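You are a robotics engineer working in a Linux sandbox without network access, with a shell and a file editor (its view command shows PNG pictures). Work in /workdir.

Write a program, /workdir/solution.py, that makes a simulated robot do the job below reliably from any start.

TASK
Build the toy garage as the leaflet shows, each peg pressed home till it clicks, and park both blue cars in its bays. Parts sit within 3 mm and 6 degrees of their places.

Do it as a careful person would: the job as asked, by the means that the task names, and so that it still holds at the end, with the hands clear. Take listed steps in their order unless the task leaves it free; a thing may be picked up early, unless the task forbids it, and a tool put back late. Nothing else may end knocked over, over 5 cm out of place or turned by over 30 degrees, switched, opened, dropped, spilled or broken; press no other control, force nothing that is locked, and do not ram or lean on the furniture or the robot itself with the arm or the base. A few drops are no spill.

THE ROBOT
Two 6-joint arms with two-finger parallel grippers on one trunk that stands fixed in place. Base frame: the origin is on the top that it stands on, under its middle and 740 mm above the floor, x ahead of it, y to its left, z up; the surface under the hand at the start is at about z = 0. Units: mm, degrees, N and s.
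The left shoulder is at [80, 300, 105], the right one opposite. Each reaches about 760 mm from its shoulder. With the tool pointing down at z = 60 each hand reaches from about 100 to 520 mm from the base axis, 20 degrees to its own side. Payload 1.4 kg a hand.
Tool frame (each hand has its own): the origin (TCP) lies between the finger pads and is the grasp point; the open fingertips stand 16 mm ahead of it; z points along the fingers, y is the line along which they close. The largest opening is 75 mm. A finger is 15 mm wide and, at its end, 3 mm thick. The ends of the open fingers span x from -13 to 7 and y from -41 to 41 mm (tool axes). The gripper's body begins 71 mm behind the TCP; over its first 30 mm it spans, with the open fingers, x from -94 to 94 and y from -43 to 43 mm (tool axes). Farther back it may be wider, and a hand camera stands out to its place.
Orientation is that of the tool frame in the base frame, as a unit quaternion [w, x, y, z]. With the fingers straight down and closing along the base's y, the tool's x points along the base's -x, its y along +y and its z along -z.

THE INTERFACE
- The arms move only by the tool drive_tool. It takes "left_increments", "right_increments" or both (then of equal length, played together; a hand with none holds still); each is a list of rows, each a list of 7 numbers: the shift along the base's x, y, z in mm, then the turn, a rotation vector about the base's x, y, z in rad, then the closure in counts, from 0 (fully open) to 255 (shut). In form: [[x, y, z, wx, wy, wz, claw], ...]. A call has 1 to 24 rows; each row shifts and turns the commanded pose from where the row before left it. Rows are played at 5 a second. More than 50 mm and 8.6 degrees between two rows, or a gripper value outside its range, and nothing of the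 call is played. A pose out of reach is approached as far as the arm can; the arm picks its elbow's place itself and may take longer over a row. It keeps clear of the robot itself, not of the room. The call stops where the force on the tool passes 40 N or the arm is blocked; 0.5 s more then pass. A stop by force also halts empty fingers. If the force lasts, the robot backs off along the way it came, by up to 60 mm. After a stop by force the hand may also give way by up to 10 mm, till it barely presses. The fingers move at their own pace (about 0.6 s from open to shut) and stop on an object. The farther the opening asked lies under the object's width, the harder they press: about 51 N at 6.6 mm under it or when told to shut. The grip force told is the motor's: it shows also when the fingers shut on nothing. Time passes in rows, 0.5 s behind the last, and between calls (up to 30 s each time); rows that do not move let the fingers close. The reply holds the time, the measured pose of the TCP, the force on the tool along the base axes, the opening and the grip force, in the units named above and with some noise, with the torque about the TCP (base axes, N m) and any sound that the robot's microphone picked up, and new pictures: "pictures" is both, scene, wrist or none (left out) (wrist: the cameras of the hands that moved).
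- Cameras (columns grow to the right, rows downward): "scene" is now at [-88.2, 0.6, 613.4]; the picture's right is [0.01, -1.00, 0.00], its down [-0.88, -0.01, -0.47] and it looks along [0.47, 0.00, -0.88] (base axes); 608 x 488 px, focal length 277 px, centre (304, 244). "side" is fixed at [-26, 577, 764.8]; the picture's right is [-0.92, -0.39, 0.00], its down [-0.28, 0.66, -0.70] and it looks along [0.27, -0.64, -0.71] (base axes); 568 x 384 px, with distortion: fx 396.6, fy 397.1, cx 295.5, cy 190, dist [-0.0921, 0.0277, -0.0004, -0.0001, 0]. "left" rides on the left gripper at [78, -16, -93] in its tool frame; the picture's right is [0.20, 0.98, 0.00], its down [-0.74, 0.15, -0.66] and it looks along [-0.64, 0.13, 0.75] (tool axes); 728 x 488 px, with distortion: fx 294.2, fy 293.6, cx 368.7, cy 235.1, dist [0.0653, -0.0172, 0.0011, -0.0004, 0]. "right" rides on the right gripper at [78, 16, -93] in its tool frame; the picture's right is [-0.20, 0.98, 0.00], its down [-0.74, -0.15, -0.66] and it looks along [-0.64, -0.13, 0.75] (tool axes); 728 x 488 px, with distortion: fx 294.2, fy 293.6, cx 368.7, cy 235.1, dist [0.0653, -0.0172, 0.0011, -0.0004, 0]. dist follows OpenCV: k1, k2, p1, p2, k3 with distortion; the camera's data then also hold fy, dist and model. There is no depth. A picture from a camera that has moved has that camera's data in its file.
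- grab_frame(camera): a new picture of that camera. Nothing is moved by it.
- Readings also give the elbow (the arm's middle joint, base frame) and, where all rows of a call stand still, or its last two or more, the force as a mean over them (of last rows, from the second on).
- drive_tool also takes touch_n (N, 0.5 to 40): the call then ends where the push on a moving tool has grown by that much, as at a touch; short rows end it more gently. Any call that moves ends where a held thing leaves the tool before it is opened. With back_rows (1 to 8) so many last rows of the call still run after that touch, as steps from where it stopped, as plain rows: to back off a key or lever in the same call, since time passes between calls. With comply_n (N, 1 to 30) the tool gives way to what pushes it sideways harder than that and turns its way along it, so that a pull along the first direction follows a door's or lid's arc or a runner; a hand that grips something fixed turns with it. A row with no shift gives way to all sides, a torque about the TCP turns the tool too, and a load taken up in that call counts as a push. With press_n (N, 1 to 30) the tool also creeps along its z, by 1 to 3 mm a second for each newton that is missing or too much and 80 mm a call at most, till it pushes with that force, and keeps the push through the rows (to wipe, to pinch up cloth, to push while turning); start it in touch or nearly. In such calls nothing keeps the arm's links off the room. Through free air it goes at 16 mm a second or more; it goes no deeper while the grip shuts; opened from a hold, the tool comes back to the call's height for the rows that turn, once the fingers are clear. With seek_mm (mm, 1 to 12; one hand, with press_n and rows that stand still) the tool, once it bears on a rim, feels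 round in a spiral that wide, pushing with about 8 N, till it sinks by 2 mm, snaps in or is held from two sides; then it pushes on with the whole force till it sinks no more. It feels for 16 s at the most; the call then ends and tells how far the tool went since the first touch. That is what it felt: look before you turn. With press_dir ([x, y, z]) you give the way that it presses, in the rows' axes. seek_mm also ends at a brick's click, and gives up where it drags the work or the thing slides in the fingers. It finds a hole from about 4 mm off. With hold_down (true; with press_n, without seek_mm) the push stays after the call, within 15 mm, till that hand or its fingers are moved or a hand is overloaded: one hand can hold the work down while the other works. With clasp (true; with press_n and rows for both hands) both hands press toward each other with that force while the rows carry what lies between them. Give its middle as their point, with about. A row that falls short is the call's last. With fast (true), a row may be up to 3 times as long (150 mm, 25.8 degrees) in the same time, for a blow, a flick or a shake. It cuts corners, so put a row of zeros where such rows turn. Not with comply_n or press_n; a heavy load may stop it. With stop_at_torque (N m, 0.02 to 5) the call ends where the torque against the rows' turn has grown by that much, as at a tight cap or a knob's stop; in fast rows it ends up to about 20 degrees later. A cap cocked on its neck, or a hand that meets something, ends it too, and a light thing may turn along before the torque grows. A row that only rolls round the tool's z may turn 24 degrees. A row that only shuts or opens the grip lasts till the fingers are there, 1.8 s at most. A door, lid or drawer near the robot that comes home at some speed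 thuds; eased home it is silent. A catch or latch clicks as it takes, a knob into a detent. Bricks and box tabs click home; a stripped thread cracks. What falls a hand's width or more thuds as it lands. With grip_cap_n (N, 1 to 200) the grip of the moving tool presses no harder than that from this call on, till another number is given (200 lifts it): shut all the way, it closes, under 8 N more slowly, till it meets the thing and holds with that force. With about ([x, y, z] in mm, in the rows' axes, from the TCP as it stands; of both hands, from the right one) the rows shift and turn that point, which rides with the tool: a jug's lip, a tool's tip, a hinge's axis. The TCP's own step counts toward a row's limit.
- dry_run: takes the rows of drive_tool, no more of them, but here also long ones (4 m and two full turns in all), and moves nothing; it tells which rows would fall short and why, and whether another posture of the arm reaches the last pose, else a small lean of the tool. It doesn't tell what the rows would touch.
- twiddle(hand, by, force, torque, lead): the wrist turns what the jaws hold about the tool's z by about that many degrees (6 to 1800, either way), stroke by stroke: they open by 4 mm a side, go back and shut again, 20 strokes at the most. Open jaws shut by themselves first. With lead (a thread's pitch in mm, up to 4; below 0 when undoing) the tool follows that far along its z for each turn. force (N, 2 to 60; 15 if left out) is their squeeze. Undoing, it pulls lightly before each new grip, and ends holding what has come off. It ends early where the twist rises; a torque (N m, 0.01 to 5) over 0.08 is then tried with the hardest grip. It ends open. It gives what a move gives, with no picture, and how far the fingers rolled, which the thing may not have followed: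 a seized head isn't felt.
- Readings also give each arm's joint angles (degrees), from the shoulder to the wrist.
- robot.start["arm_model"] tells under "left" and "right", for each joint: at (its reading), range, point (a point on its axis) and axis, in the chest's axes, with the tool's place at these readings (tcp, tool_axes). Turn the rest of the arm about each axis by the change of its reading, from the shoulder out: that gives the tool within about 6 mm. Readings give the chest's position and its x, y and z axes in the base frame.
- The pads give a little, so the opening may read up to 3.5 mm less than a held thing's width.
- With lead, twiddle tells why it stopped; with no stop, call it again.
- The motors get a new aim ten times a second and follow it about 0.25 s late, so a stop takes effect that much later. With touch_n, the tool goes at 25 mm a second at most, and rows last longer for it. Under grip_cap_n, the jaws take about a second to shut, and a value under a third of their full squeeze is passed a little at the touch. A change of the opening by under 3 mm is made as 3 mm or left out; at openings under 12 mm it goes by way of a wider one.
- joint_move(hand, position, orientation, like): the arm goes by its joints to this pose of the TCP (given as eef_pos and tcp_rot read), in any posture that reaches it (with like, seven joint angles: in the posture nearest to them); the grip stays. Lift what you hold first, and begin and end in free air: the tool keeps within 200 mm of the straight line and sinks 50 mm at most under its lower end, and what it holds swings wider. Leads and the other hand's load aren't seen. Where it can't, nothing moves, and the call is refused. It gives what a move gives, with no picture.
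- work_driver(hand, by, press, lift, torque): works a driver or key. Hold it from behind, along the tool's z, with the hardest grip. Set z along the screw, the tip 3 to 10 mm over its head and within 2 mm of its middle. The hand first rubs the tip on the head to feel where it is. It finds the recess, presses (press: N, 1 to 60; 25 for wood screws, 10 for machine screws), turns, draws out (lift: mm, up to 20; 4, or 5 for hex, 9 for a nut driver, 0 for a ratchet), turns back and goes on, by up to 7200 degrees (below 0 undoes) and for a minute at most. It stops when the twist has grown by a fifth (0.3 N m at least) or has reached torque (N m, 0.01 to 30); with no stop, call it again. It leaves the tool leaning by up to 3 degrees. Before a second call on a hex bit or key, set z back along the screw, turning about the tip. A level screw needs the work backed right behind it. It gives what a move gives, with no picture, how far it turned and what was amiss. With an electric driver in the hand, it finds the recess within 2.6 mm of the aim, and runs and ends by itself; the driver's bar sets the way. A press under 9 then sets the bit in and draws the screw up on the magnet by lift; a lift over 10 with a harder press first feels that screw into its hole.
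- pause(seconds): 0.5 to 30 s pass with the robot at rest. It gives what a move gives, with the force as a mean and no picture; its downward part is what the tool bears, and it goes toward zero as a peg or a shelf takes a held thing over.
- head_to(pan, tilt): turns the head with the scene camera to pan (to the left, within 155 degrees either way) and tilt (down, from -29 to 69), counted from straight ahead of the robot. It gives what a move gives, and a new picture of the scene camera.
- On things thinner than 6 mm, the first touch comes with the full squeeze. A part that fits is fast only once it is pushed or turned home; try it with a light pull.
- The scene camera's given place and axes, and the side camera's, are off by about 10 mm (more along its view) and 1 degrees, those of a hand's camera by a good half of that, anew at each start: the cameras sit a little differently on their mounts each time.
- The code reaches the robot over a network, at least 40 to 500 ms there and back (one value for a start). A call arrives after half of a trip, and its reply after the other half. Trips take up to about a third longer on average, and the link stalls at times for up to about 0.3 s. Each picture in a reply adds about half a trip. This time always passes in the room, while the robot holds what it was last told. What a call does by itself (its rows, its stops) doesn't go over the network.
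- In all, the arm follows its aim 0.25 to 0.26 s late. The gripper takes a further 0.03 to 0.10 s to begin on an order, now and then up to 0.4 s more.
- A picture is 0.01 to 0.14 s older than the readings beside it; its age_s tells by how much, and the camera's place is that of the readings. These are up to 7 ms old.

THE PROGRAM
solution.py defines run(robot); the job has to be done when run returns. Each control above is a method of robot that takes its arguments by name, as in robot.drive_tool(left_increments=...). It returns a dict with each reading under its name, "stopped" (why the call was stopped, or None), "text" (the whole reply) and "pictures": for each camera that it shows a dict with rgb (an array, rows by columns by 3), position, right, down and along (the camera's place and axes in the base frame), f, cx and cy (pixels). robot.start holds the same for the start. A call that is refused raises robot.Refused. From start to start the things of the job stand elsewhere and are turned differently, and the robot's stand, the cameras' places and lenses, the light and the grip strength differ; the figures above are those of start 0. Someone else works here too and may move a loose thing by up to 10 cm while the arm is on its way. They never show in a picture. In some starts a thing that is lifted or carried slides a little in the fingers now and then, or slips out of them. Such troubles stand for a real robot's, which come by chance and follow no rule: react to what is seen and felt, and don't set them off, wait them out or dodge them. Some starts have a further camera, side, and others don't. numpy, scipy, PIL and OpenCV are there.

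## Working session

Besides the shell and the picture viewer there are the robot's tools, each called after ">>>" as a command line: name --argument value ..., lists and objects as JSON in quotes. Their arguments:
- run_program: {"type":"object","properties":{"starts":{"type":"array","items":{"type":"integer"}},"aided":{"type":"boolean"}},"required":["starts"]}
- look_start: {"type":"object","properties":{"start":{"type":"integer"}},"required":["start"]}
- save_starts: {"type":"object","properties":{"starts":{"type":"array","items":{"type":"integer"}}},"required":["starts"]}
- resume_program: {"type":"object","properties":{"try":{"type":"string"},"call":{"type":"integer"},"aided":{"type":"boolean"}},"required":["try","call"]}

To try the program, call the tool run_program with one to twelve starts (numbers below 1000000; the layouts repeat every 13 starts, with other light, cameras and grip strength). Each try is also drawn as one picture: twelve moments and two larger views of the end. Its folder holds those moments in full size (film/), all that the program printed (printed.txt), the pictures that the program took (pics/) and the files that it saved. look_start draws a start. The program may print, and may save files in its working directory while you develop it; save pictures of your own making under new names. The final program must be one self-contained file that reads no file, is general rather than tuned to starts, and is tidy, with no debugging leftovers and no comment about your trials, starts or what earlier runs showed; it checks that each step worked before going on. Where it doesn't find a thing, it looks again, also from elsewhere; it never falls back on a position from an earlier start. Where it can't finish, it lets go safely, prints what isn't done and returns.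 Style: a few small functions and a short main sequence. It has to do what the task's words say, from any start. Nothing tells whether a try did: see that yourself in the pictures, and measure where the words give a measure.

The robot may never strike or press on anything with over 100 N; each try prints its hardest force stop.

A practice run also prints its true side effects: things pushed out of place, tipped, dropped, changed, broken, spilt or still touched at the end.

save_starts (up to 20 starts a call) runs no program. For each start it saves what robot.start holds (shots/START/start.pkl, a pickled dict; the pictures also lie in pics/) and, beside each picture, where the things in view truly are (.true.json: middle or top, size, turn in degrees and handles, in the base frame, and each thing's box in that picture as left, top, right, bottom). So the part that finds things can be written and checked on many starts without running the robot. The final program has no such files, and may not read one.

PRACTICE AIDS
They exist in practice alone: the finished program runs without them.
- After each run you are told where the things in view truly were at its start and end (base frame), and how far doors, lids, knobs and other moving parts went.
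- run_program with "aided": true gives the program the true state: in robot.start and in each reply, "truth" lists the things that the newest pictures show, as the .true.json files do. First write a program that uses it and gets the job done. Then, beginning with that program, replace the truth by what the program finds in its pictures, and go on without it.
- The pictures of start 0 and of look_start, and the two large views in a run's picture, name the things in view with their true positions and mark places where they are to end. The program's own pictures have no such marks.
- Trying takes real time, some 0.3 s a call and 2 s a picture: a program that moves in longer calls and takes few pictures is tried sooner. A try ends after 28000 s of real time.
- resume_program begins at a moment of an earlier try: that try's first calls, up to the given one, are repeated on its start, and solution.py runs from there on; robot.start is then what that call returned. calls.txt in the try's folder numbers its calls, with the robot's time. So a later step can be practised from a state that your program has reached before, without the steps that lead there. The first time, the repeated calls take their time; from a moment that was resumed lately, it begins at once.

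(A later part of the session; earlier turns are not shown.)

```bash
cd /workdir; cat src/i_skills.py
```

```text
# ---------------------------------------------------------------- handling parts

HELD = np.array([3, 0.5, 3, 0.7, 4, 0.7])
STILL_HELD = np.array([0.7, 0.4, 0.7, 0.5, 1, 0.5])
SEEN_HELD = np.array([3, 2, 3, 1, 3, 1])
RESTING = np.array([1, 1, 1, 0.7, 0.7, 1.5])
SLIDING = np.array([1.5, 1.5, 0.01, 0.01, 0.01, 1])
PARKED_CAR = np.array([3, 3, 0.5, 0.3, 0.3, 4])
ASTRAY = np.array([3, 3, 3, 0.6, 0.6, 0.6])


def agreement(found):
    """Above zero if the outlines were mostly found."""
    return sum((share - 0.45) * count for part, (share, count) in found.items() if part.shape not in TRAYS)


def bearings(bench, view, marks, rough=False):
    """Corrects the reckoning of the arm that took the view, and the marks' places, by the best of several fits.

    Returns the share found of each mark's outline, and the number of samples looked for.
    """
    shown = [part for part in marks if view.shows(apply(part.pose, part.shape.points[:60])).mean() > 0.1]
    doubts = {part: FIXED if part.carrier else SLIDING if part.shape in (BASE, *TRAYS) else RESTING for part in shown}
    solid, places, fits = [part for part in shown if part.shape not in TRAYS] or shown, [part.place for part in shown], []

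    def restore(slack, fitted=places):
        view.place(slack)
        for part, place in zip(shown, fitted):
            part.place = place

    def fit(slack, reaches, spread=None):
        restore(slack)
        if spread:
            align(view, solid, spread)
        found = adjust([view], doubts, bench.parts, reaches, slack=ASTRAY)
        close, sought = sum(Sighting(view, part, bench.parts, 2).closeness for part in solid)
        merit = (close - norm(view.slack / ASTRAY) ** 2 / 6) / (sought + 1)
        fits.append((merit, found, view.slack, [part.place for part in shown]))

    if not shown:
        return {}
    fit(np.zeros(6), (6, 4, 2.5, 2))
    fit(np.zeros(6), (20, 14, 9, 6, 4, 2.5, 2))
    if rough:
        fit(np.zeros(6), (12, 8, 5, 3, 2), [5, 5, 5, 1, 1, 1])
    for nearer in (-6, 6):
        fit(max(fits, key=first)[2] + np.r_[nearer * view.arm.camera[:3, Z], 0, 0, 0], (14, 9, 6, 4, 2.5, 2))
    _, found, slack, fitted = max(fits, key=first)
    restore(slack, fitted)
    dbg_view(bench, view, found)  #dbg
    if agreement(found) > 0:
        view.arm.drift, places = view.tool @ inv(view.arm.pose) @ view.arm.drift, fitted
    restore(np.zeros(6), places)
    return found


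def check_load(bench, arm, views=(), doubts=STILL_HELD):
    """Finds how the part sits in the hand, from the views or else from a new one of the hand's own camera."""
    load, views, spread = arm.load, views or [bench.look(arm)], HELD
    if any(view.arm is arm for view in views):
        slid = load.place @ arm.grasp
        load.place = twist(np.r_[slid[:3, 3], rotvec(slid)] * [1, 0, 1, 0, 1, 0]) @ inv(arm.grasp)
    else:
        doubts = spread = SEEN_HELD
    fit = arm.gap > 1.5 and track(views, load, doubts, spread, bench.parts)
    dbg_load(bench, arm, views, fit)  #dbg
    if fit < 0.4:
        raise Gone(load)


def opening(bench, arm, tool, gap):
    """How wide to open for a grasp: wider than needed, where there is room for it."""
    q, other = arm.solve(tool @ BACK_OFF, LEAN), bench.other(arm).lagging
    room = np.array([bench.clearance(arm, q, hand_balls(gap + 6 * k), 0, other=other).min() for k in range(6)])
    return min(75, gap + 6 * max(0, (np.minimum.accumulate(room) > min(room[0], 2.5) - 0.5).sum() - 3))


def sight(bench, arm, part, marks, rough):
    """Makes sure where the part lies from the hand that is to take it."""
    view = bench.look(arm)
    found = bearings(bench, view, marks, rough)
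    if part.carrier:
        if agreement(found) < 0 and found[part][1] > 25:
            track([view], part, SEEN_HELD, SEEN_HELD * [1, 1, 1, 1, 3, 1], bench.parts)
            raise Trouble(f'the {arm.name} hand does not see what it is to take')
    elif track([view], part, LOOSE / 2, LOOSE, bench.parts) < 0.5:
        raise Gone(part)
    for mark, (share, count) in found.items():
        if count > 80 and share < 0.2 and mark.shape in KIT and mark is not part and not bench.mishaps:
            raise Gone(mark.carrier or mark)


def take(bench, arm, part, grip, marks):
    """Brings the open hand round the part, looking twice on the way, and shuts it."""
    grasp, width, arm.leeway = grip
    arm.open(opening(bench, arm, part.pose @ grasp, arm.leeway))
    dbg('  open', arm.gap, arm.leeway)  #dbg
    bench.travel(arm, arm.solve(part.pose @ grasp @ BACK_OFF[3], LEAN), min(part.lowest, 4))
    for rough, ahead, allowed in ((True, BACK_OFF[1], 4), (False, EYE, 2.5)):
        sight(bench, arm, part, marks, rough)
        if not rough:
            arm.settle(part.pose @ grasp @ BACK_OFF[1], (0, 0, 10), [2.5, 2.5, 4, 4, 4, 4], tries=2)
        arm.line(part.pose @ grasp @ ahead)
        dbg('  line', six(inv(part.pose @ grasp @ ahead) @ arm.pose), arm.force)  #dbg
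        if norm(arm.force) > TOUCH and norm((inv(part.pose @ grasp @ ahead) @ arm.pose)[:3, 3]) > allowed + 1.5:
            arm.line(arm.pose @ BACK_OFF[2], must=False)
            raise Trouble(f'the {arm.name} hand has met something')
    arm.settle(part.pose @ grasp, (0, 0, 5), [1.5, 1.5, 1.5, 3, 3, 3])
    dbg('  at grasp', six(inv(part.pose @ grasp) @ arm.pose), arm.force)  #dbg
    arm.relax()
    place = inv(arm.pose) @ part.pose
    arm.shut(width + 8)
    dbg('  gap', arm.gap, width, arm.force)  #dbg
    if not max(1.5, 0.6 * width - 1) < arm.gap < width + (3.5 if part.carrier else 1):
        let_go(arm)
        raise Trouble(f'the {arm.name} hand has missed') if part.carrier else Gone(part)
    arm.load, arm.grasp, part.carrier, part.place = part, grasp, arm, place


def let_go(arm):
    """Opens the hand a little and draws it back."""
    arm.load = None
    arm.open(arm.leeway)
    arm.line(arm.pose @ BACK_OFF[3], must=False)


def fetch(bench, shape, seat):
    """Picks up whichever loose part of that kind suits the seat best, but first one that lies on the garage."""
    loose = [part for part in bench.parts if part.shape is shape and not part.carrier]
    if not loose:
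        raise Trouble(f'no {shape.name} is to be seen')
    part, arm, grip = choose_pick(bench, [part for part in loose if part.lowest > 10] or loose, bench.base.pose @ seat)
    dbg('pick', part.shape.name, part.centre, arm.name, grip[1:], (part.pose @ grip[0])[:3, 2])  #dbg
    bench.park(bench.other(arm))
    part.source = part.pose
    bench.tried.append((arm, part.pose @ grip[0]))
    marks = [mark for mark in bench.parts if norm(mark.centre - part.centre) < max(130, mark.shape.radius + 30)]
    take(bench, arm, part, grip, marks)
    arm.line(raised(arm.pose, 35), must=False)
    check_load(bench, arm, doubts=HELD / 2)
    return part


def hand_over(bench, part, grip, posture):
    giver, taker = part.carrier, bench.other(part.carrier)
    dbg('hand over', grip[1], posture)  #dbg
    bench.park(taker)
    bench.travel(giver, posture)
    check_load(bench, giver)
    take(bench, taker, part, grip, [part])
    let_go(giver)
    bench.park(giver)
    check_load(bench, taker, doubts=HELD / 2)


def pass_on(bench, part, seat):
    """Passes the part from hand to hand till it is held so that it can be seated. Returns the seat, turned to suit."""
    for hand_overs in (3, 2, 1, 0):
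        arm = part.carrier
        direct = seat_costs(bench, arm, part, bench.base.pose @ seat, inv(part.place)[None], np.array([arm.leeway]))[:, 0]
        dbg('  direct', arm.name, direct)  #dbg
        if direct.min() < HAND_OVER_COST + 1 or not hand_overs:
            break
        costs = costs_to_go(bench, part, bench.base.pose @ seat, hand_overs - 1)[int(arm is bench.arms[0])]
        costs += GRASPS[part.shape].meeting(inv(part.place), arm.leeway) * (1 + bench.rng.random(len(costs)) * bench.mishaps)
        cost, grip, posture = choose_hand_over(bench, part, costs)
        dbg('  via', costs.min(), cost)  #dbg
        if cost >= direct.min():
            break
        hand_over(bench, part, grip, posture)
    if not np.isfinite(direct.min()):
        raise Gone(part, 'cannot be seated as it is held')
    return seat @ part.shape.turns[direct.argmin()]


def set_aside(bench, arm):
    """Lays what the hand holds back where it came from or on a free spot near it, if need be as it hangs."""
    part, count = arm.load, 2000
    hanging = shift(*-part.centre[:2], -part.lowest) @ part.pose
    kinds = bench.rng.integers(len(part.shape.rests) + 1, size=count)
    spots = bench.rng.uniform([130, bench.middle - 420, 4], [430, bench.middle + 420, 4], (count, 3))
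    poses = shift(*spots.T) @ turn(Z, bench.rng.uniform(0, 360, count)) @ np.array([hanging, *part.shape.rests])[kinds]
    poses[0], kinds[0] = raised(part.source, 2), 1
    costs = norm(poses[:, :3, 3] - part.source[:3, 3]) / 100 + 20 * (kinds == 0)
    for other in bench.parts:
        if other is not part:
            room = np.minimum(other.shape.solids.distance(apply(inv(other.pose) @ poses, part.shape.points[:90])).min(1),
                              part.shape.solids.distance(apply(inv(poses) @ other.pose, other.shape.points[:40])).min(1))
            costs += 10 * np.maximum((1.5 if other.shape in TRAYS else 12) - room, 0)
    corners = apply(poses, part.shape.box)
    feet = np.min([norm(corners[..., :2] - a.foot[:2, 3]).min(1) - 100 for a in bench.arms], 0)
    costs += 10 * np.maximum(20 - np.minimum(feet, bench.room.distance(apply(poses, part.shape.points[:90])).min(1)), 0) * (
        np.arange(count) > 0)
    tools = poses @ inv(part.place)
    costs += stop_costs(bench, arm, part, tools, np.full(count, arm.leeway), 2)[0]
    if not np.isfinite(costs.min()):
        raise Trouble(f'there is no room to lay the {part.shape.name} down')
    bench.park(bench.other(arm))
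    bench.travel(arm, arm.solve(raised(tools[costs.argmin()], 35), LEAN))
    for height in range(20, -10, -4):
        if arm.force[Z] < 3:
            arm.line(raised(tools[costs.argmin()], height), must=False)
    arm.relax()
    part.attach(None)
    let_go(arm)


def push(arm, tool, point, forces):
    """Pushes ever harder, straight down, from that pose of the tool. Tells whether something has snapped home.

    Nothing is rehearsed here: a click may come between two calls, and a dry run reports no sound.
    """
    q = arm.solve(tool)
    try:
        for force in forces:
            if 'snap' not in arm.heard and norm(arm.force) < 31:
                arm.drive([q + arm.sag + strain(arm.frames(q), apply(tool, point), -force * UPRIGHT)], 2, rehearse=False)
                dbg('  press', force, apply(arm.pose, point) - apply(tool, point), arm.force)  #dbg
    except Trouble as stop:
        print(stop)
    arm.drive([q + arm.sag], rehearse=False)
    return 'snap' in arm.heard


PEG_HEIGHT = {PUMP: 9, PILLAR: 10, DECK: 12, RAMP: 9, SIGN: 9, LAMP: 9, RAIL: 8, CAR: 2}
STAND_OFF = 3


class Seating:
    """Bringing a held part into its seat. bias: by how much the seat is taken to be off where it is seen."""

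    def __init__(self, bench, part, seat):
        self.bench, self.part, self.seat, self.arm, self.bias = bench, part, seat, part.carrier, np.zeros(3)
        self.contact, self.lookers, self.presses = PEG_HEIGHT[part.shape], [self.arm], 0
        self.marks = [p for p in bench.parts if bench.base in (p, p.carrier) and (p.place[Z, 3] > 80) == (seat[Z, 3] > 85)]

    @property
    def home(self):
        """The tool's pose when the part is seated."""
        return shift(*self.bias) @ self.bench.base.pose @ self.seat @ inv(self.part.place)

    @property
    def point(self):
        """The socket, in the tool's frame."""
        return apply(self.part.place, self.part.shape.socket)

    @property
    def socket(self):
        return apply(self.arm.pose, self.point)

    @property
    def off(self):
        """How far the socket is from its place."""
        return self.socket - apply(self.home, self.point)

    def look(self, rough=False):
        views = [self.bench.look(arm) for arm in self.lookers]
        views = [view for view in views if agreement(bearings(self.bench, view, self.marks, rough)) > 5]
        if not views:
            raise Gone(self.bench.base)
        check_load(self.bench, self.arm, views[-1:])
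        if len(views) > 1:
            self.cross_check(*views)
        dbg('  off', self.off, rotvec(self.arm.pose @ inv(self.home)))  #dbg

    def cross_check(self, watching, own):
        """Puts the socket where the two views agree, each counting little along its own line of sight."""
        seen, others = Part(self.part.shape, self.part.pose), [part for part in self.bench.parts if part is not self.part]
        fit = track([watching], seen, ASTRAY, ASTRAY, others)
        if fit > 0.55:
            sights = unit(np.array([view.pose[:3, 3] for view in (watching, own)]) - self.socket)
            theirs, mine = np.eye(3) - 0.95 * sights[:, None] * sights[..., None]
            miss = apply(seen.pose, self.part.shape.socket) - self.socket
            self.arm.drift = shift(*np.linalg.solve(theirs + mine, theirs @ miss)) @ self.arm.drift
            dbg('      cross', round(fit, 2), miss, np.linalg.solve(theirs + mine, theirs @ miss))  #dbg
        dbg_load(self.bench, self.arm, [watching], fit)  #dbg

    def call_watcher(self):
        """Has the other hand look on from another side; for the deck, which hides its seat, that hand alone looks."""
        bench, watcher, socket = self.bench, self.bench.other(self.arm), self.socket
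        postures, costs = bench.outlooks(watcher, socket, 30, self.arm.lagging)
        if len(postures):
            watcher.open(75)
            lens, cameras = bench.look(watcher), watcher.frames(postures)[-1] @ watcher.camera
            around = bench.rng.permutation(np.concatenate([apply(mark.pose, mark.shape.points) for mark in self.marks]))
            around = around[norm(around - socket) < self.part.shape.radius + 70]
            points = np.r_[apply(self.part.pose, self.part.shape.points[:50]), around[:50]]
            framed = lens.free[lens.index(apply(inv(cameras), points))] > 160
            own = unit(apply(self.arm.pose, self.arm.camera[:3, 3]) - socket)
            costs += 3 * (unit(cameras[:, :3, 3] - socket) @ own) ** 2 + abs(postures - watcher.lagging).sum(1) / 400
            costs -= bench.clearance(watcher, postures, bench.laden(watcher), -50, other=self.arm.lagging) / 8
            costs -= 12 * framed.mean(1)
            best = min(np.argsort(costs)[:120], key=lambda k: costs[k] - 12 * (
                framed[k] & bench.unhidden(self.arm, points, cameras[k, :3, 3])).mean())
            dbg('  watcher', len(postures), cameras[best, :3, 3] - socket, framed[best].mean(), bench.unhidden(self.arm, points, cameras[best, :3, 3]).mean())  #dbg
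            bench.travel(watcher, postures[best], 30)
            self.lookers = [watcher] if self.part.shape is DECK else [watcher, self.arm]

    def approach(self):
        """Comes to stand just over the seat; the ramp comes from the side, to keep off the deck."""
        aside = shift(*self.bench.base.pose[:3, X] * 16 * (self.part.shape is RAMP))
        self.bench.travel(self.arm, self.arm.solve(aside @ raised(self.home, self.contact + 28), LEAN))
        if self.part.shape is DECK or self.bench.mishaps:
            self.call_watcher()
        self.look(rough=True)
        self.arm.line(raised(self.home, self.contact + STAND_OFF + 2.5))

    def lift(self):
        """Takes the part off whatever it touches."""
        self.arm.line(raised(self.arm.pose, max(self.contact + STAND_OFF + 2 - self.off[Z], 4)))

    def aim(self):
        """Lines the socket up on the arc that the shoulder alone will take it. Returns its rise per degree."""
        if self.off[Z] < self.contact + 1 or self.arm.force[Z] > TOUCH:
            self.lift()
        arc = jacobian(self.arm.frames(self.arm.lagging), self.socket)[1]
        slant, lean = arc[:2] / arc[Z], min(2, 55 / self.part.shape.radius)
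        goal = shift(*slant * (STAND_OFF + self.contact * (self.part.shape is CAR)), self.contact + STAND_OFF) @ self.home
        self.arm.settle(goal, self.point, [0.45, 0.45, 1.5, 1.3 * lean, 1.3 * lean, 0.8 * lean], slant, 4)
        dbg('  aimed', self.bias, self.off, rotvec(self.arm.pose @ inv(self.home)))  #dbg
        return arc[Z]

    def lower(self, height):
        """Aims, then brings the socket down toward that height by the shoulder."""
        arm, rise = self.arm, self.aim()
        strokes = np.linspace(0, (height - self.off[Z]) / rise, 5)[:, None]
        arm.drive(arm.q + arm.sag + SHOULDER * (arm.friction(arm.q) + strokes), 2)
        dbg('  pecked', self.off, arm.force)  #dbg

    def jiggle(self):
        """Rubs the part round on what it has landed on, and looks where that has left it."""
        arm = self.arm
        circle = turn(Z, np.arange(0, 720, 45))[:, :3, X] * min(2.2, 1 + 0.3 * arm.force[Z])
        arm.drive([*[arm.aim + strain(arm.frames(arm.q), self.socket, force) for force in circle], arm.aim])
        dbg('  jiggled', self.off, arm.force)  #dbg
        if self.off[Z] > self.contact - 4:
            self.look()

    def press(self):
        """Pushes the part down its peg. Tells whether it is home: the deck, which has no catch, when it is low enough."""
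        self.bias = self.bias + (self.off - np.clip(self.off, -0.7, 0.7)) * [1, 1, 0]
        self.arm.line(self.home)
        dbg('  down', self.off, self.arm.force)  #dbg
        if self.part.shape is DECK:
            push(self.arm, self.home, self.point, (6, 12))
            self.look()
            return (self.off + self.bias)[Z] < 4 and norm(rotvec(self.arm.pose @ inv(self.home))) < 2.5
        self.presses += 1
        return push(self.arm, self.home, self.point, (10, 17, 22, 27, 31, 35, 39)) or self.holds()

    def holds(self):
        """Tries a light pull. A part that the garage follows is fast, although no click was heard."""
        pressed = self.arm.lagging
        self.arm.line(raised(self.arm.pose, 8))
        self.look()
        fast = self.off[Z] < 5
        if fast:
            self.arm.follow([pressed], 12)
        return fast

    def search(self, tries):
        """Tries where the peg most likely is, by what is seen and by where the part has landed so far."""
        sight = unit(apply(self.lookers[-1].pose, self.lookers[-1].camera[:3, 3]) - self.socket)
        pegs = self.bench.rng.normal(size=(2000, 4)) @ np.r_[0.6 * np.eye(3), [1.7 / len(self.lookers) * sight]]
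        near, odds = abs(pegs[:, None, :2] - pegs[:300, :2]).max(2) < 0.9, np.ones(len(pegs))
        for k in range(tries):
            self.bias = np.average(pegs, 0, odds * near[:, (odds @ near).argmax()]) * (k > 0)
            self.look()
            self.lower(self.contact - 6)
            misses = [self.off + self.bias - pegs]
            if self.off[Z] > self.contact - 4:
                self.jiggle()
                misses.append(self.off + self.bias - pegs)
            if self.off[Z] < self.contact - 3 and self.press():
                return True
            odds *= np.where(abs(np.array(misses)[..., :2]).max(2).min(0) < 1, 0.25, 1)
            odds *= np.exp(-(misses[-1][:, Z] - self.contact) ** 2 / 2) + 0.05
            self.lift()
            if self.presses > 1:
                raise Gone(self.part, 'goes down without a click')
        return False

    def press_home(self):
        self.approach()
        if self.lookers == [self.arm]:
            if self.search(2):
                return
            self.arm.line(raised(self.arm.pose, 6))
            self.call_watcher()
            self.look(rough=True)
        if not self.search(6):
            raise Gone(self.part, 'does not go home')

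    def set_down(self):
        self.approach()
        self.look()
        self.lower(-2)
        self.arm.relax()


def check_car(bench, view, car, seat, allowed):
    """Counts the car as parked if it is seen to stand within so many millimetres of its bay's middle."""
    bearings(bench, view, [part for part in bench.parts if part.carrier is bench.base and part.shape is not CAR
                           and part.place[Z, 3] > 80], True)
    car.carrier, car.place = bench.base, seat
    fit = track([view], car, PARKED_CAR, PARKED_CAR, bench.parts)
    off = inv(seat) @ car.place
    dbg('  parked', fit, six(off))  #dbg
    if fit < 0.5 or norm(off[:2, 3]) > allowed or norm(rotvec(off)) > 4.5:
        car.attach(None)
        raise Gone(car) if fit < 0.5 else Trouble('a car stands askew')
    car.place = seat


def mount(bench, shape, seat):
    """Brings one part of that kind into the seat."""
    part = next((arm.load for arm in bench.arms if arm.load), None) or fetch(bench, shape, seat)
    seat = pass_on(bench, part, seat)
    arm, seating = part.carrier, Seating(bench, part, seat)
    dbg('seat', arm.name, seating.home[:3, 2], six(inv(part.place)))  #dbg
    arm.heard = ''
    try:
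        seating.set_down() if shape is CAR else seating.press_home()
    except Trouble:
        if 'snap' not in arm.heard:
            raise
    if shape is CAR:
        part.attach(None)
        let_go(arm)
        check_car(bench, bench.look(arm), part, seat, 1.8)
    else:
        part.carrier, part.place = bench.base, seat
        let_go(arm)


def refind_base(bench):
    """Looks for the base again, with all that is built on it."""
    base, views = bench.base, []
    top = max([90] + [part.centre[Z] + part.shape.size[Z] / 2 for part in bench.parts if part.carrier is base])
    for target in apply(base.pose, [(90, 0, 14), (0, 50, 14), (0, -50, 14), (-60, 0, 14)]):
        views += look_anywhere(bench, target, views, top)
    cue = next((part for part in bench.parts if part.shape is DECK and part.carrier is base), base)
    local = inv(base.pose) @ cue.pose
    found = candidates(views, cue.shape, cue.centre - 220, cue.centre + 220, local[Z, 3])
    if not found or found[0][0] < 0.4:
        raise Trouble('the base is not to be seen')
    place = max(found[0][1].place @ turn(Z, [0, 180]), key=lambda pose: pose[:3, X] @ cue.pose[:3, X]) @ inv(local)
    base.place = raised(place, -place[Z, 3])
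    adjust(views, {cue: FIXED, base: FLAT}, bench.parts, (12, 8, 5, 3, 2), slack=ASTRAY / 2)


def get_clear(bench, arm):
    """Draws a hand back that is close to something."""
    if bench.clearance(arm, arm.lagging[None], bench.laden(arm), other=bench.other(arm).lagging)[0] < 12:
        arm.line(raised(arm.pose, 25) if arm.load else arm.pose @ BACK_OFF[2], must=False)


def recover(bench, trouble):
    """Gets the hands free and the picture of the table right again."""
    gone = getattr(trouble, 'part', None)
    tangled = 'force' in str(trouble) and bench.mishaps > 1 and norm((bench.arms[0].pose - bench.arms[1].pose)[:3, 3]) < 60
    for arm in bench.arms:
        if arm.load:
            arm.drive(still=3)
            if arm.gap < 1.5 or tangled:
                gone, arm.load = arm.load, None
                gone.attach(None)
        if not arm.load and arm.claw == 255:
            arm.open(arm.leeway)
    for arm in sorted(bench.arms, key=lambda arm: bool(arm.load)):
        get_clear(bench, arm)
        if arm.load and (arm.load is gone or bench.mishaps % 3 == 0):
            set_aside(bench, arm)
    if gone is bench.base:
        refind_base(bench)
    elif gone in bench.parts:
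        bench.parts.remove(gone)
    if missing(bench):
        search(bench, [], (gone or bench.base).centre * [1, 1, 0])
    for arm in bench.arms:
        if bench.other(arm).load:
            bench.park(arm)
```

```bash
cd /workdir; cat src/g_plan.py; cat dev/b7.py; cat dev/full.py
```

```text
# ---------------------------------------------------------------- choosing grasps

PLAY = 13  # by how much the fingers are wider than the part on their way in and out
BACK_OFF = shift(0, 0, -np.array([0, 20, 40, 60]))
HAND_OVER_COST = 5
SLIPS = twist([(0, 0, 0.5, 0, 0, 0), (2.5, 0, 2, 0, 1.5, 0), (-2.5, 0, 1, 0, -1.5, 0)])  # how a grasp may go amiss


def swept_balls(gap):
    """The hand's balls with the fingers open, and those of the fingers' ends when they are shut on the part."""
    return np.concatenate([hand_balls(gap), hand_balls(gap - PLAY)[..., np.r_[:22, 35:57], :]], -2)


def pad_frame(point, closing):
    """A frame at a grip's point, its y along the line on which the fingers close."""
    across, frame = unit(np.cross(closing, (0, 0, -1) if abs(closing[Z]) < 0.5 else (0, 1, 0))), shift(*point)
    frame[:3, :3] = np.c_[across, closing, np.cross(across, closing)]
    return frame


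def usual_grips(shape):
    """Poses of the tool all round each of the part's grips, with their width and cost."""
    for point, closing, width, cost in shape.grips:
        around = (pad_frame(point, closing) @ turn(Y, np.arange(0, 360, 15))[:, None] @ turn(Z, [0, 180])).reshape(-1, 4, 4)
        for depth, extra in shape.depths:
            yield around @ shift(0, 0, -depth), width, cost + extra


def odd_grips(part, rng, count=4000):
    """The same from above, for a part in a tight spot: slid and tipped at random, so long as both pads bear on it."""
    shape = part.shape
    for point, closing, width, cost in shape.grips:
        x, z, depth = rng.uniform(-1, 1, (3, count)) * [[0.4 * shape.radius], [0.4 * shape.radius], [5]]
        poses = (pad_frame(point, closing) @ shift(x, 0, z) @ turn(Y, rng.uniform(0, 360, count))
                 @ turn(Z, rng.choice([0, 180], count)) @ shift(0, 0, -8 - depth))
        poses = poses[(part.pose @ poses)[:, Z, Z] < -0.3]
        pads = np.mgrid[-5:5:3, -1:2:2, 2:15:3].reshape(3, -1).T * [1, 0.3 * width, 1]
        bearing = (shape.solids.distance(apply(poses, pads)) < 0).reshape(-1, 4, 2, 5).sum((1, 3)).min(1)
        yield poses[bearing >= 4], width, cost + 0.6 * shape.radius / bearing[bearing >= 4]


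class Grasps:
    """Ways to hold one kind of part: the tool's pose in the part's frame, the width, the opening and a cost."""

    def __init__(self, shape, grips, play):
        found = []
        for poses, width, cost in grips:
            shut, wide = hand_balls(width + 1), hand_balls(min(width + play, 75))
            fits = (shape.solids.distance(apply(poses, shut[:, :3])) - shut[:, 3]).min(1) > -0.2
            room = (shape.solids.distance(apply(poses[:, None] @ BACK_OFF, wide[:, :3])) - wide[:, 3]).min((1, 2))
            sights = unit(apply(poses, (78, 0, -93)) - shape.centre)
            end_on = np.maximum(0.7 - norm(shape.size * np.sqrt(1 - sights ** 2)) / norm(shape.size), 0)
            costs = cost + np.maximum(4 - room, 0) / 3 + 12 * end_on
            found.append([values[fits & (room > 0.8)] for values in (poses, np.full(len(poses), width), costs)])
        self.poses, self.widths, self.costs = map(np.concatenate, zip(*found))
        self.gaps, self.known_pairs = np.minimum(self.widths + play, 75), None

    def __getitem__(self, number):
        return self.poses[number], self.widths[number], self.gaps[number]

    def meeting(self, pose, gap, among=slice(None)):
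        """The cost of a hand-over between a hand at that pose and one with each of the grasps."""
        own, others = swept_balls(gap), inv(pose) @ self.poses[among]
        k = np.flatnonzero(others[:, Z, Z] < 0.5)
        balls = swept_balls(self.gaps[among][k])
        room = np.zeros(len(others))
        room[k] = apart(apply(others[k], balls[..., :3]), balls[..., 3], own[:, :3], own[:, 3]).min(1, initial=50)
        return np.where(room > 2.5, HAND_OVER_COST + (np.maximum(10.5 - room, 0) / 2.7) ** 2, np.inf)

    def pairs(self):
        if self.known_pairs is None:
            self.known_pairs = np.full((len(self.poses),) * 2, np.inf)
            for k, (pose, gap) in enumerate(zip(self.poses, self.gaps)):
                self.known_pairs[k, k:] = self.known_pairs[k:, k] = self.meeting(pose, gap, slice(k, None))
        return self.known_pairs


def squeeze(room, ample, scant):
    """The cost of having so little room: none if ample, steep under scant, and no way at all well under that."""
    return np.where(room > scant - 2.5, (np.maximum(ample - room, 0) / (ample - scant) * 1.5) ** 2
                    + 3 * np.maximum(scant - room, 0) ** 2, np.inf)


def cramped(q):
    """The cost of being near the joints' limits somewhere on each way."""
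    return squeeze(slack_of(q).min(-1), 9, 0.5)


def unsteady(q):
    """The cost of a straight way on which the joints have far to turn or the arm is nearly stretched."""
    turned = abs(q[..., -1, :] - q[..., 0, :]).sum(-1)
    return np.nan_to_num((np.maximum(turned - 45, 0) / 20) ** 2 + (np.maximum(60 - q[..., 0, 2], 0) / 18) ** 2)


def stop_costs(bench, arm, part, tools, gaps, floor):
    """The cost of coming to each of the tool poses with open fingers, of shutting them and of lifting from there."""
    strict = arm.solve(np.stack([tools, raised(tools, 13)], 1))
    costs = cramped(strict) + (1 + tools[:, Z, Z]) * 2
    k = np.flatnonzero(np.isfinite(costs))
    if len(k):
        q = arm.solve(np.concatenate([tools[k, None] @ BACK_OFF, raised(tools[k], 35)[:, None]], 1), LEAN)
        room = np.minimum(bench.clearance(arm, np.nan_to_num(q), hand_balls(gaps[k])[:, None], floor, part).min(1),
                          bench.clearance(arm, np.nan_to_num(q[:, 0]), hand_balls(gaps[k] - PLAY), floor, part))
        costs[k] += squeeze(room, 8, 2.5) + unsteady(q[:, :4]) + np.where(slack_of(q).min(1) > -1.5, 0, np.inf)
    return costs, strict[:, 0]


def press_costs(arm, q, point):
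    """The cost of pushing down on the point from each posture: the more the arm gives, the higher."""
    frames = arm.frames(q)
    pressing = q + strain(frames, point, -25 * UPRIGHT)
    give = norm(arm.frames(pressing)[-1][..., :3, 3] - frames[-1][..., :3, 3])
    room = off_column(arm, *body_balls(arm, pressing, hand_balls(20))).min(-1)
    costs = (give / 55) ** 2 + (np.maximum(give - 85, 0) / 10) ** 2 + (np.maximum(25 - room, 0) / 8) ** 2
    return cramped(pressing[:, None] * 0.95) + np.nan_to_num(costs)


def seat_costs(bench, arm, part, seat, grasps, gaps):
    """The cost of bringing the part home with each grasp, for each of its turns that look alike."""
    poses = seat @ part.shape.turns[:, None]
    tools = (poses @ grasps).reshape(-1, 4, 4)
    costs, q = stop_costs(bench, arm, part, tools, np.tile(gaps, len(poses)), 4)
    if part.shape not in (CAR, DECK):
        socket = apply(seat, part.shape.socket)
        costs += press_costs(arm, q, socket)
        costs += (norm(apply(tools, (0, 0, 6))[:, :2] - socket[:2]) / max(12, part.shape.radius / 3)) ** 2
        fingers = hand_balls(np.tile(gaps, len(poses)) - PLAY)[:, :70]
        spare = (apply(tools, fingers[..., :3])[..., Z] - fingers[..., 3]).min(1) - socket[Z]
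        costs += squeeze(spare - bench.mishaps / 2, 8, 4.5)
    return costs.reshape(len(poses), -1)


def costs_to_go(bench, part, seat, hand_overs):
    """For each arm and grasp, the least cost of getting the part into the seat with up to so many hand-overs."""
    grasps = GRASPS[part.shape]
    costs = np.array([[seat_costs(bench, arm, part, seat, grasps.poses @ slip, grasps.gaps) for arm in bench.arms]
                      for slip in SLIPS])
    costs = np.minimum(costs, costs[0] + 25).mean(0).min(1) + 1.5 * grasps.costs
    for _ in range(hand_overs):
        costs = np.minimum(costs, (grasps.pairs() + costs[::-1, None]).min(2) + grasps.costs)
    return costs


def pick_costs(bench, arm, part, grasps):
    """The cost of taking the part up with each of the grasps; higher near those that have just failed."""
    tools = part.pose @ grasps.poses
    costs = stop_costs(bench, arm, part, tools, grasps.gaps, part.lowest)[0]
    for tool in [tool for tried, tool in bench.tried if tried is arm]:
        costs += 1 + 6 * np.exp(-(norm(apply(tools, (78, 0, -93)) - apply(tool, (78, 0, -93))) / 50) ** 2)
    return costs + bench.rng.random(len(costs)) * bench.mishaps / 2


def choose_pick(bench, parts, seat):
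    """The best of the parts to take for the seat, the arm for it and the grasp."""
    shape = parts[0].shape
    grasps = GRASPS[shape]
    picks = np.array([[pick_costs(bench, arm, part, grasps) for arm in bench.arms] for part in parts])
    costs = picks + costs_to_go(bench, parts[0], seat, 0)
    if costs.min() > HAND_OVER_COST + 2:
        costs = picks + costs_to_go(bench, parts[0], seat, 3)
    k, side, number = np.unravel_index(costs.argmin(), costs.shape)
    options = [(costs.min(), parts[k], bench.arms[side], grasps[number])]
    if picks[k, side, number] > 12 or np.isinf(costs.min()):
        for part in parts:
            odd = Grasps(shape, odd_grips(part, bench.rng), 0.6 * PLAY)
            for arm in bench.arms:
                costs = pick_costs(bench, arm, part, odd) + odd.costs + 4 * HAND_OVER_COST
                options += [(cost, part, arm, odd[number]) for number, cost in enumerate(costs)]
    cost, *pick = min(options, key=first)
    if np.isinf(cost):
        raise Gone(parts[0], 'cannot be taken as it is seen to lie')
    return pick


def choose_hand_over(bench, part, costs):
    """Of the other hand's grasps with these costs: the best that both arms can meet at, with the giver's posture."""
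    giver, taker, grasps = part.carrier, bench.other(part.carrier), GRASPS[part.shape]
    places = shift(*bench.rng.uniform([190, -130, 130], [400, 130, 290], (4000, 3)).T)
    places[:, :3, :3] = Rotation.random(len(places), bench.rng).as_matrix()
    places = places @ shift(*-part.shape.centre)
    giving = giver.solve((places @ inv(part.place))[:, None] @ BACK_OFF[[0, 3]])
    effort = cramped(giving) + unsteady(giving) + places[:, Z, 3] / 150
    effort += np.nan_to_num(abs(giving[:, 0] - giver.lagging).sum(1)) / 300
    places, giving, effort = (values[np.isfinite(effort)] for values in (places, giving, effort))
    best = (np.inf, None, None)
    for number in np.argsort(costs)[:12]:
        if costs[number] + effort.min(initial=np.inf) < best[0]:
            taking = taker.solve((places @ grasps.poses[number])[:, None] @ BACK_OFF[[0, 3]])
            total = costs[number] + effort + cramped(taking) + unsteady(taking)
            for k in np.argsort(total)[:15]:
                if total[k] < best[0] and all(
                        bench.clearance(arm, q[k], hand, 60, part).min() > 20 for arm, q, hand in
                        ((giver, giving, bench.laden(giver)), (taker, taking, hand_balls(grasps.gaps[number])))):
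                    middles, radii = body_balls(giver, giving[k, 0], hand_balls(giver.gap))
                    others, sizes = body_balls(taker, taking[k, 0], hand_balls(grasps.gaps[number]))
                    if min(apart(middles[-12:], radii[-12:], others, sizes).min(),
                           apart(others[-12:], sizes[-12:], middles, radii).min()) > 25:
                        best = (total[k], grasps[number], giving[k, 0])
    return best


GRASPS = {shape: Grasps(shape, usual_grips(shape), PLAY) for shape in (PUMP, PILLAR, DECK, RAMP, SIGN, LAMP, CAR, RAIL)}


from drv import *
d='/workdir/runs/040_start122'
log=pickle.load(open(d+'/log.pkl','rb'))
b,*_=undump(d+'/s0800.pkl',Fake(log[0][2]))
a,o=b.arms; r=dict(log[824][2],pictures={}); a.take(r); o.take(r)
print(a.lagging,o.lagging,a.parked,o.parked,a.gap,a.sag)
def mate(q):
    m,rad=body_balls(a,q,hand_balls(a.gap)); bs,sz=body_balls(o,o.lagging,hand_balls(o.gap))
    D=norm(m[:,None]-bs)-rad[:,None]-sz; i,j=np.unravel_index(D.argmin(),D.shape); return D.min().round(1),i-len(m),j-len(bs),off_column(o,m,rad).min().round(1)
a.forget()
way=a.spaced([a.lagging,*b.route(a,a.parked),a.parked],36)
for k,q in enumerate(way[:14]): print(k,q,a.frames(q)[-1][:3,3],mate(q),b.clearance(a,q[None],b.laden(a),other=o.lagging))
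import sys; sys.path.insert(0,'/workdir/dev')
from drv import *
def run(robot): wrap(robot,core.run)
```

```bash
cd /workdir/dev; python b7.py; cd ..; grep -n "" runs/040_start122/calls.txt | sed -n 795,850p | cut -c1-250
```

```text
[-78.31  59.17  36.87  75.12  30.95 101.77] [  0.02 -35.34  99.55  55.89  -0.02   0.56] [ 50 -35 100  55   0   0] [  0 -35 100  55   0   0] 25.4 [-0.04  0.11  0.76 -1.42 -0.18 -0.05]
0 [-78.31  59.17  36.87  75.12  30.95 101.77] [ 278.87 -196.73   75.47] (np.float64(23.4), np.int64(-12), np.int64(-17), np.float64(43.9)) [11.35]
1 [-78.31  59.17  36.87  75.12  30.95 101.77] [ 278.87 -196.73   75.47] (np.float64(23.4), np.int64(-12), np.int64(-17), np.float64(43.9)) [11.35]
2 [-74.82  56.55  38.36  74.87  30.1   99.03] [ 306.23 -178.73   90.18] (np.float64(20.4), np.int64(-12), np.int64(-17), np.float64(76.7)) [9.71]
3 [-71.33  53.93  39.86  74.61  29.24  96.29] [ 331.98 -158.79  104.55] (np.float64(34.3), np.int64(-12), np.int64(-17), np.float64(111.4)) [24.53]
4 [-67.84  51.3   41.36  74.35  28.38  93.56] [ 355.95 -137.08  118.56] (np.float64(48.3), np.int64(-12), np.int64(-88), np.float64(143.4)) [48.25]
5 [-64.35  48.68  42.86  74.09  27.53  90.82] [ 378.02 -113.79  132.2 ] (np.float64(54.3), np.int64(-12), np.int64(-93), np.float64(175.9)) [50.]
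6 [-60.86  46.06  44.36  73.84  26.67  88.08] [398.07 -89.1  145.45] (np.float64(73.5), np.int64(-12), np.int64(-93), np.float64(208.6)) [50.]
7 [-57.37  43.43  45.86  73.58  25.82  85.34] [416.01 -63.22 158.28] (np.float64(99.9), np.int64(-12), np.int64(-84), np.float64(241.2)) [50.]
8 [-53.88  40.81  47.36  73.32  24.96  82.6 ] [431.76 -36.34 170.7 ] (np.float64(120.8), np.int64(-12), np.int64(-20), np.float64(273.5)) [50.]
9 [-50.39  38.19  48.85  73.06  24.11  79.86] [445.27  -8.68 182.7 ] (np.float64(145.8), np.int64(-12), np.int64(-20), np.float64(305.3)) [50.]
10 [-46.9   35.56  50.35  72.81  23.25  77.12] [456.52  19.55 194.25] (np.float64(173.3), np.int64(-12), np.int64(-22), np.float64(333.6)) [50.]
11 [-43.41  32.94  51.85  72.55  22.4   74.38] [465.48  48.13 205.36] (np.float64(200.9), np.int64(-12), np.int64(-22), np.float64(360.7)) [50.]
12 [-39.92  30.32  53.35  72.29  21.54  71.64] [472.17  76.88 216.01] (np.float64(229.6), np.int64(-12), np.int64(-22), np.float64(387.2)) [50.]
13 [-36.43  27.69  54.85  72.03  20.68  68.9 ] [476.62 105.57 226.22] (np.float64(258.7), np.int64(-12), np.int64(-22), np.float64(412.6)) [50.]
795:795 1053.7 s dry_run
796:796 1054.7 s drive_tool
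797:797 1055.6 s dry_run
798:798 1059.3 s drive_tool
799:799 1059.6 s dry_run
800:800 1060.5 s drive_tool
801:801 1061.1 s dry_run
802:802 1063.1 s drive_tool
803:803 1063.3 s dry_run
804:804 1065.3 s drive_tool
805:805 1065.5 s dry_run
806:806 1067.8 s drive_tool
807:807 1068.0 s dry_run
808:808 1069.9 s drive_tool
809:809 1070.1 s dry_run
810:810 1072.0 s drive_tool
811:811 1072.2 s dry_run
812:812 1074.1 s drive_tool
813:813 1074.3 s dry_run
814:814 1075.4 s drive_tool
815:815 1075.7 s dry_run
816:816 1078.2 s drive_tool
817:817 1078.4 s dry_run
818:818 1079.8 s drive_tool
819:819 1080.0 s dry_run
820:820 1081.0 s drive_tool
821:821 1081.2 s dry_run
822:822 1082.3 s drive_tool
823:823 1082.5 s dry_run
824:824 1086.2 s drive_tool
825:825 1086.4 s dry_run
826:826 1086.6 s dry_run
827:827 1086.9 s dry_run
828:828 1087.1 s dry_run
829:829 1087.3 s dry_run
830:830 1087.6 s dry_run
831:831 1087.8 s dry_run
832:832 1088.0 s dry_run
833:833 1088.2 s dry_run
834:834 1088.5 s dry_run
835:835 1088.7 s dry_run
836:836 1088.9 s dry_run
837:837 1089.2 s dry_run
838:838 1089.4 s dry_run
839:839 1089.6 s dry_run
840:840 1089.9 s dry_run
841:841 1090.1 s dry_run
842:842 1090.3 s dry_run
843:843 1090.5 s dry_run
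844:844 1090.7 s dry_run
845:845 1090.9 s dry_run
846:846 1091.1 s dry_run
```

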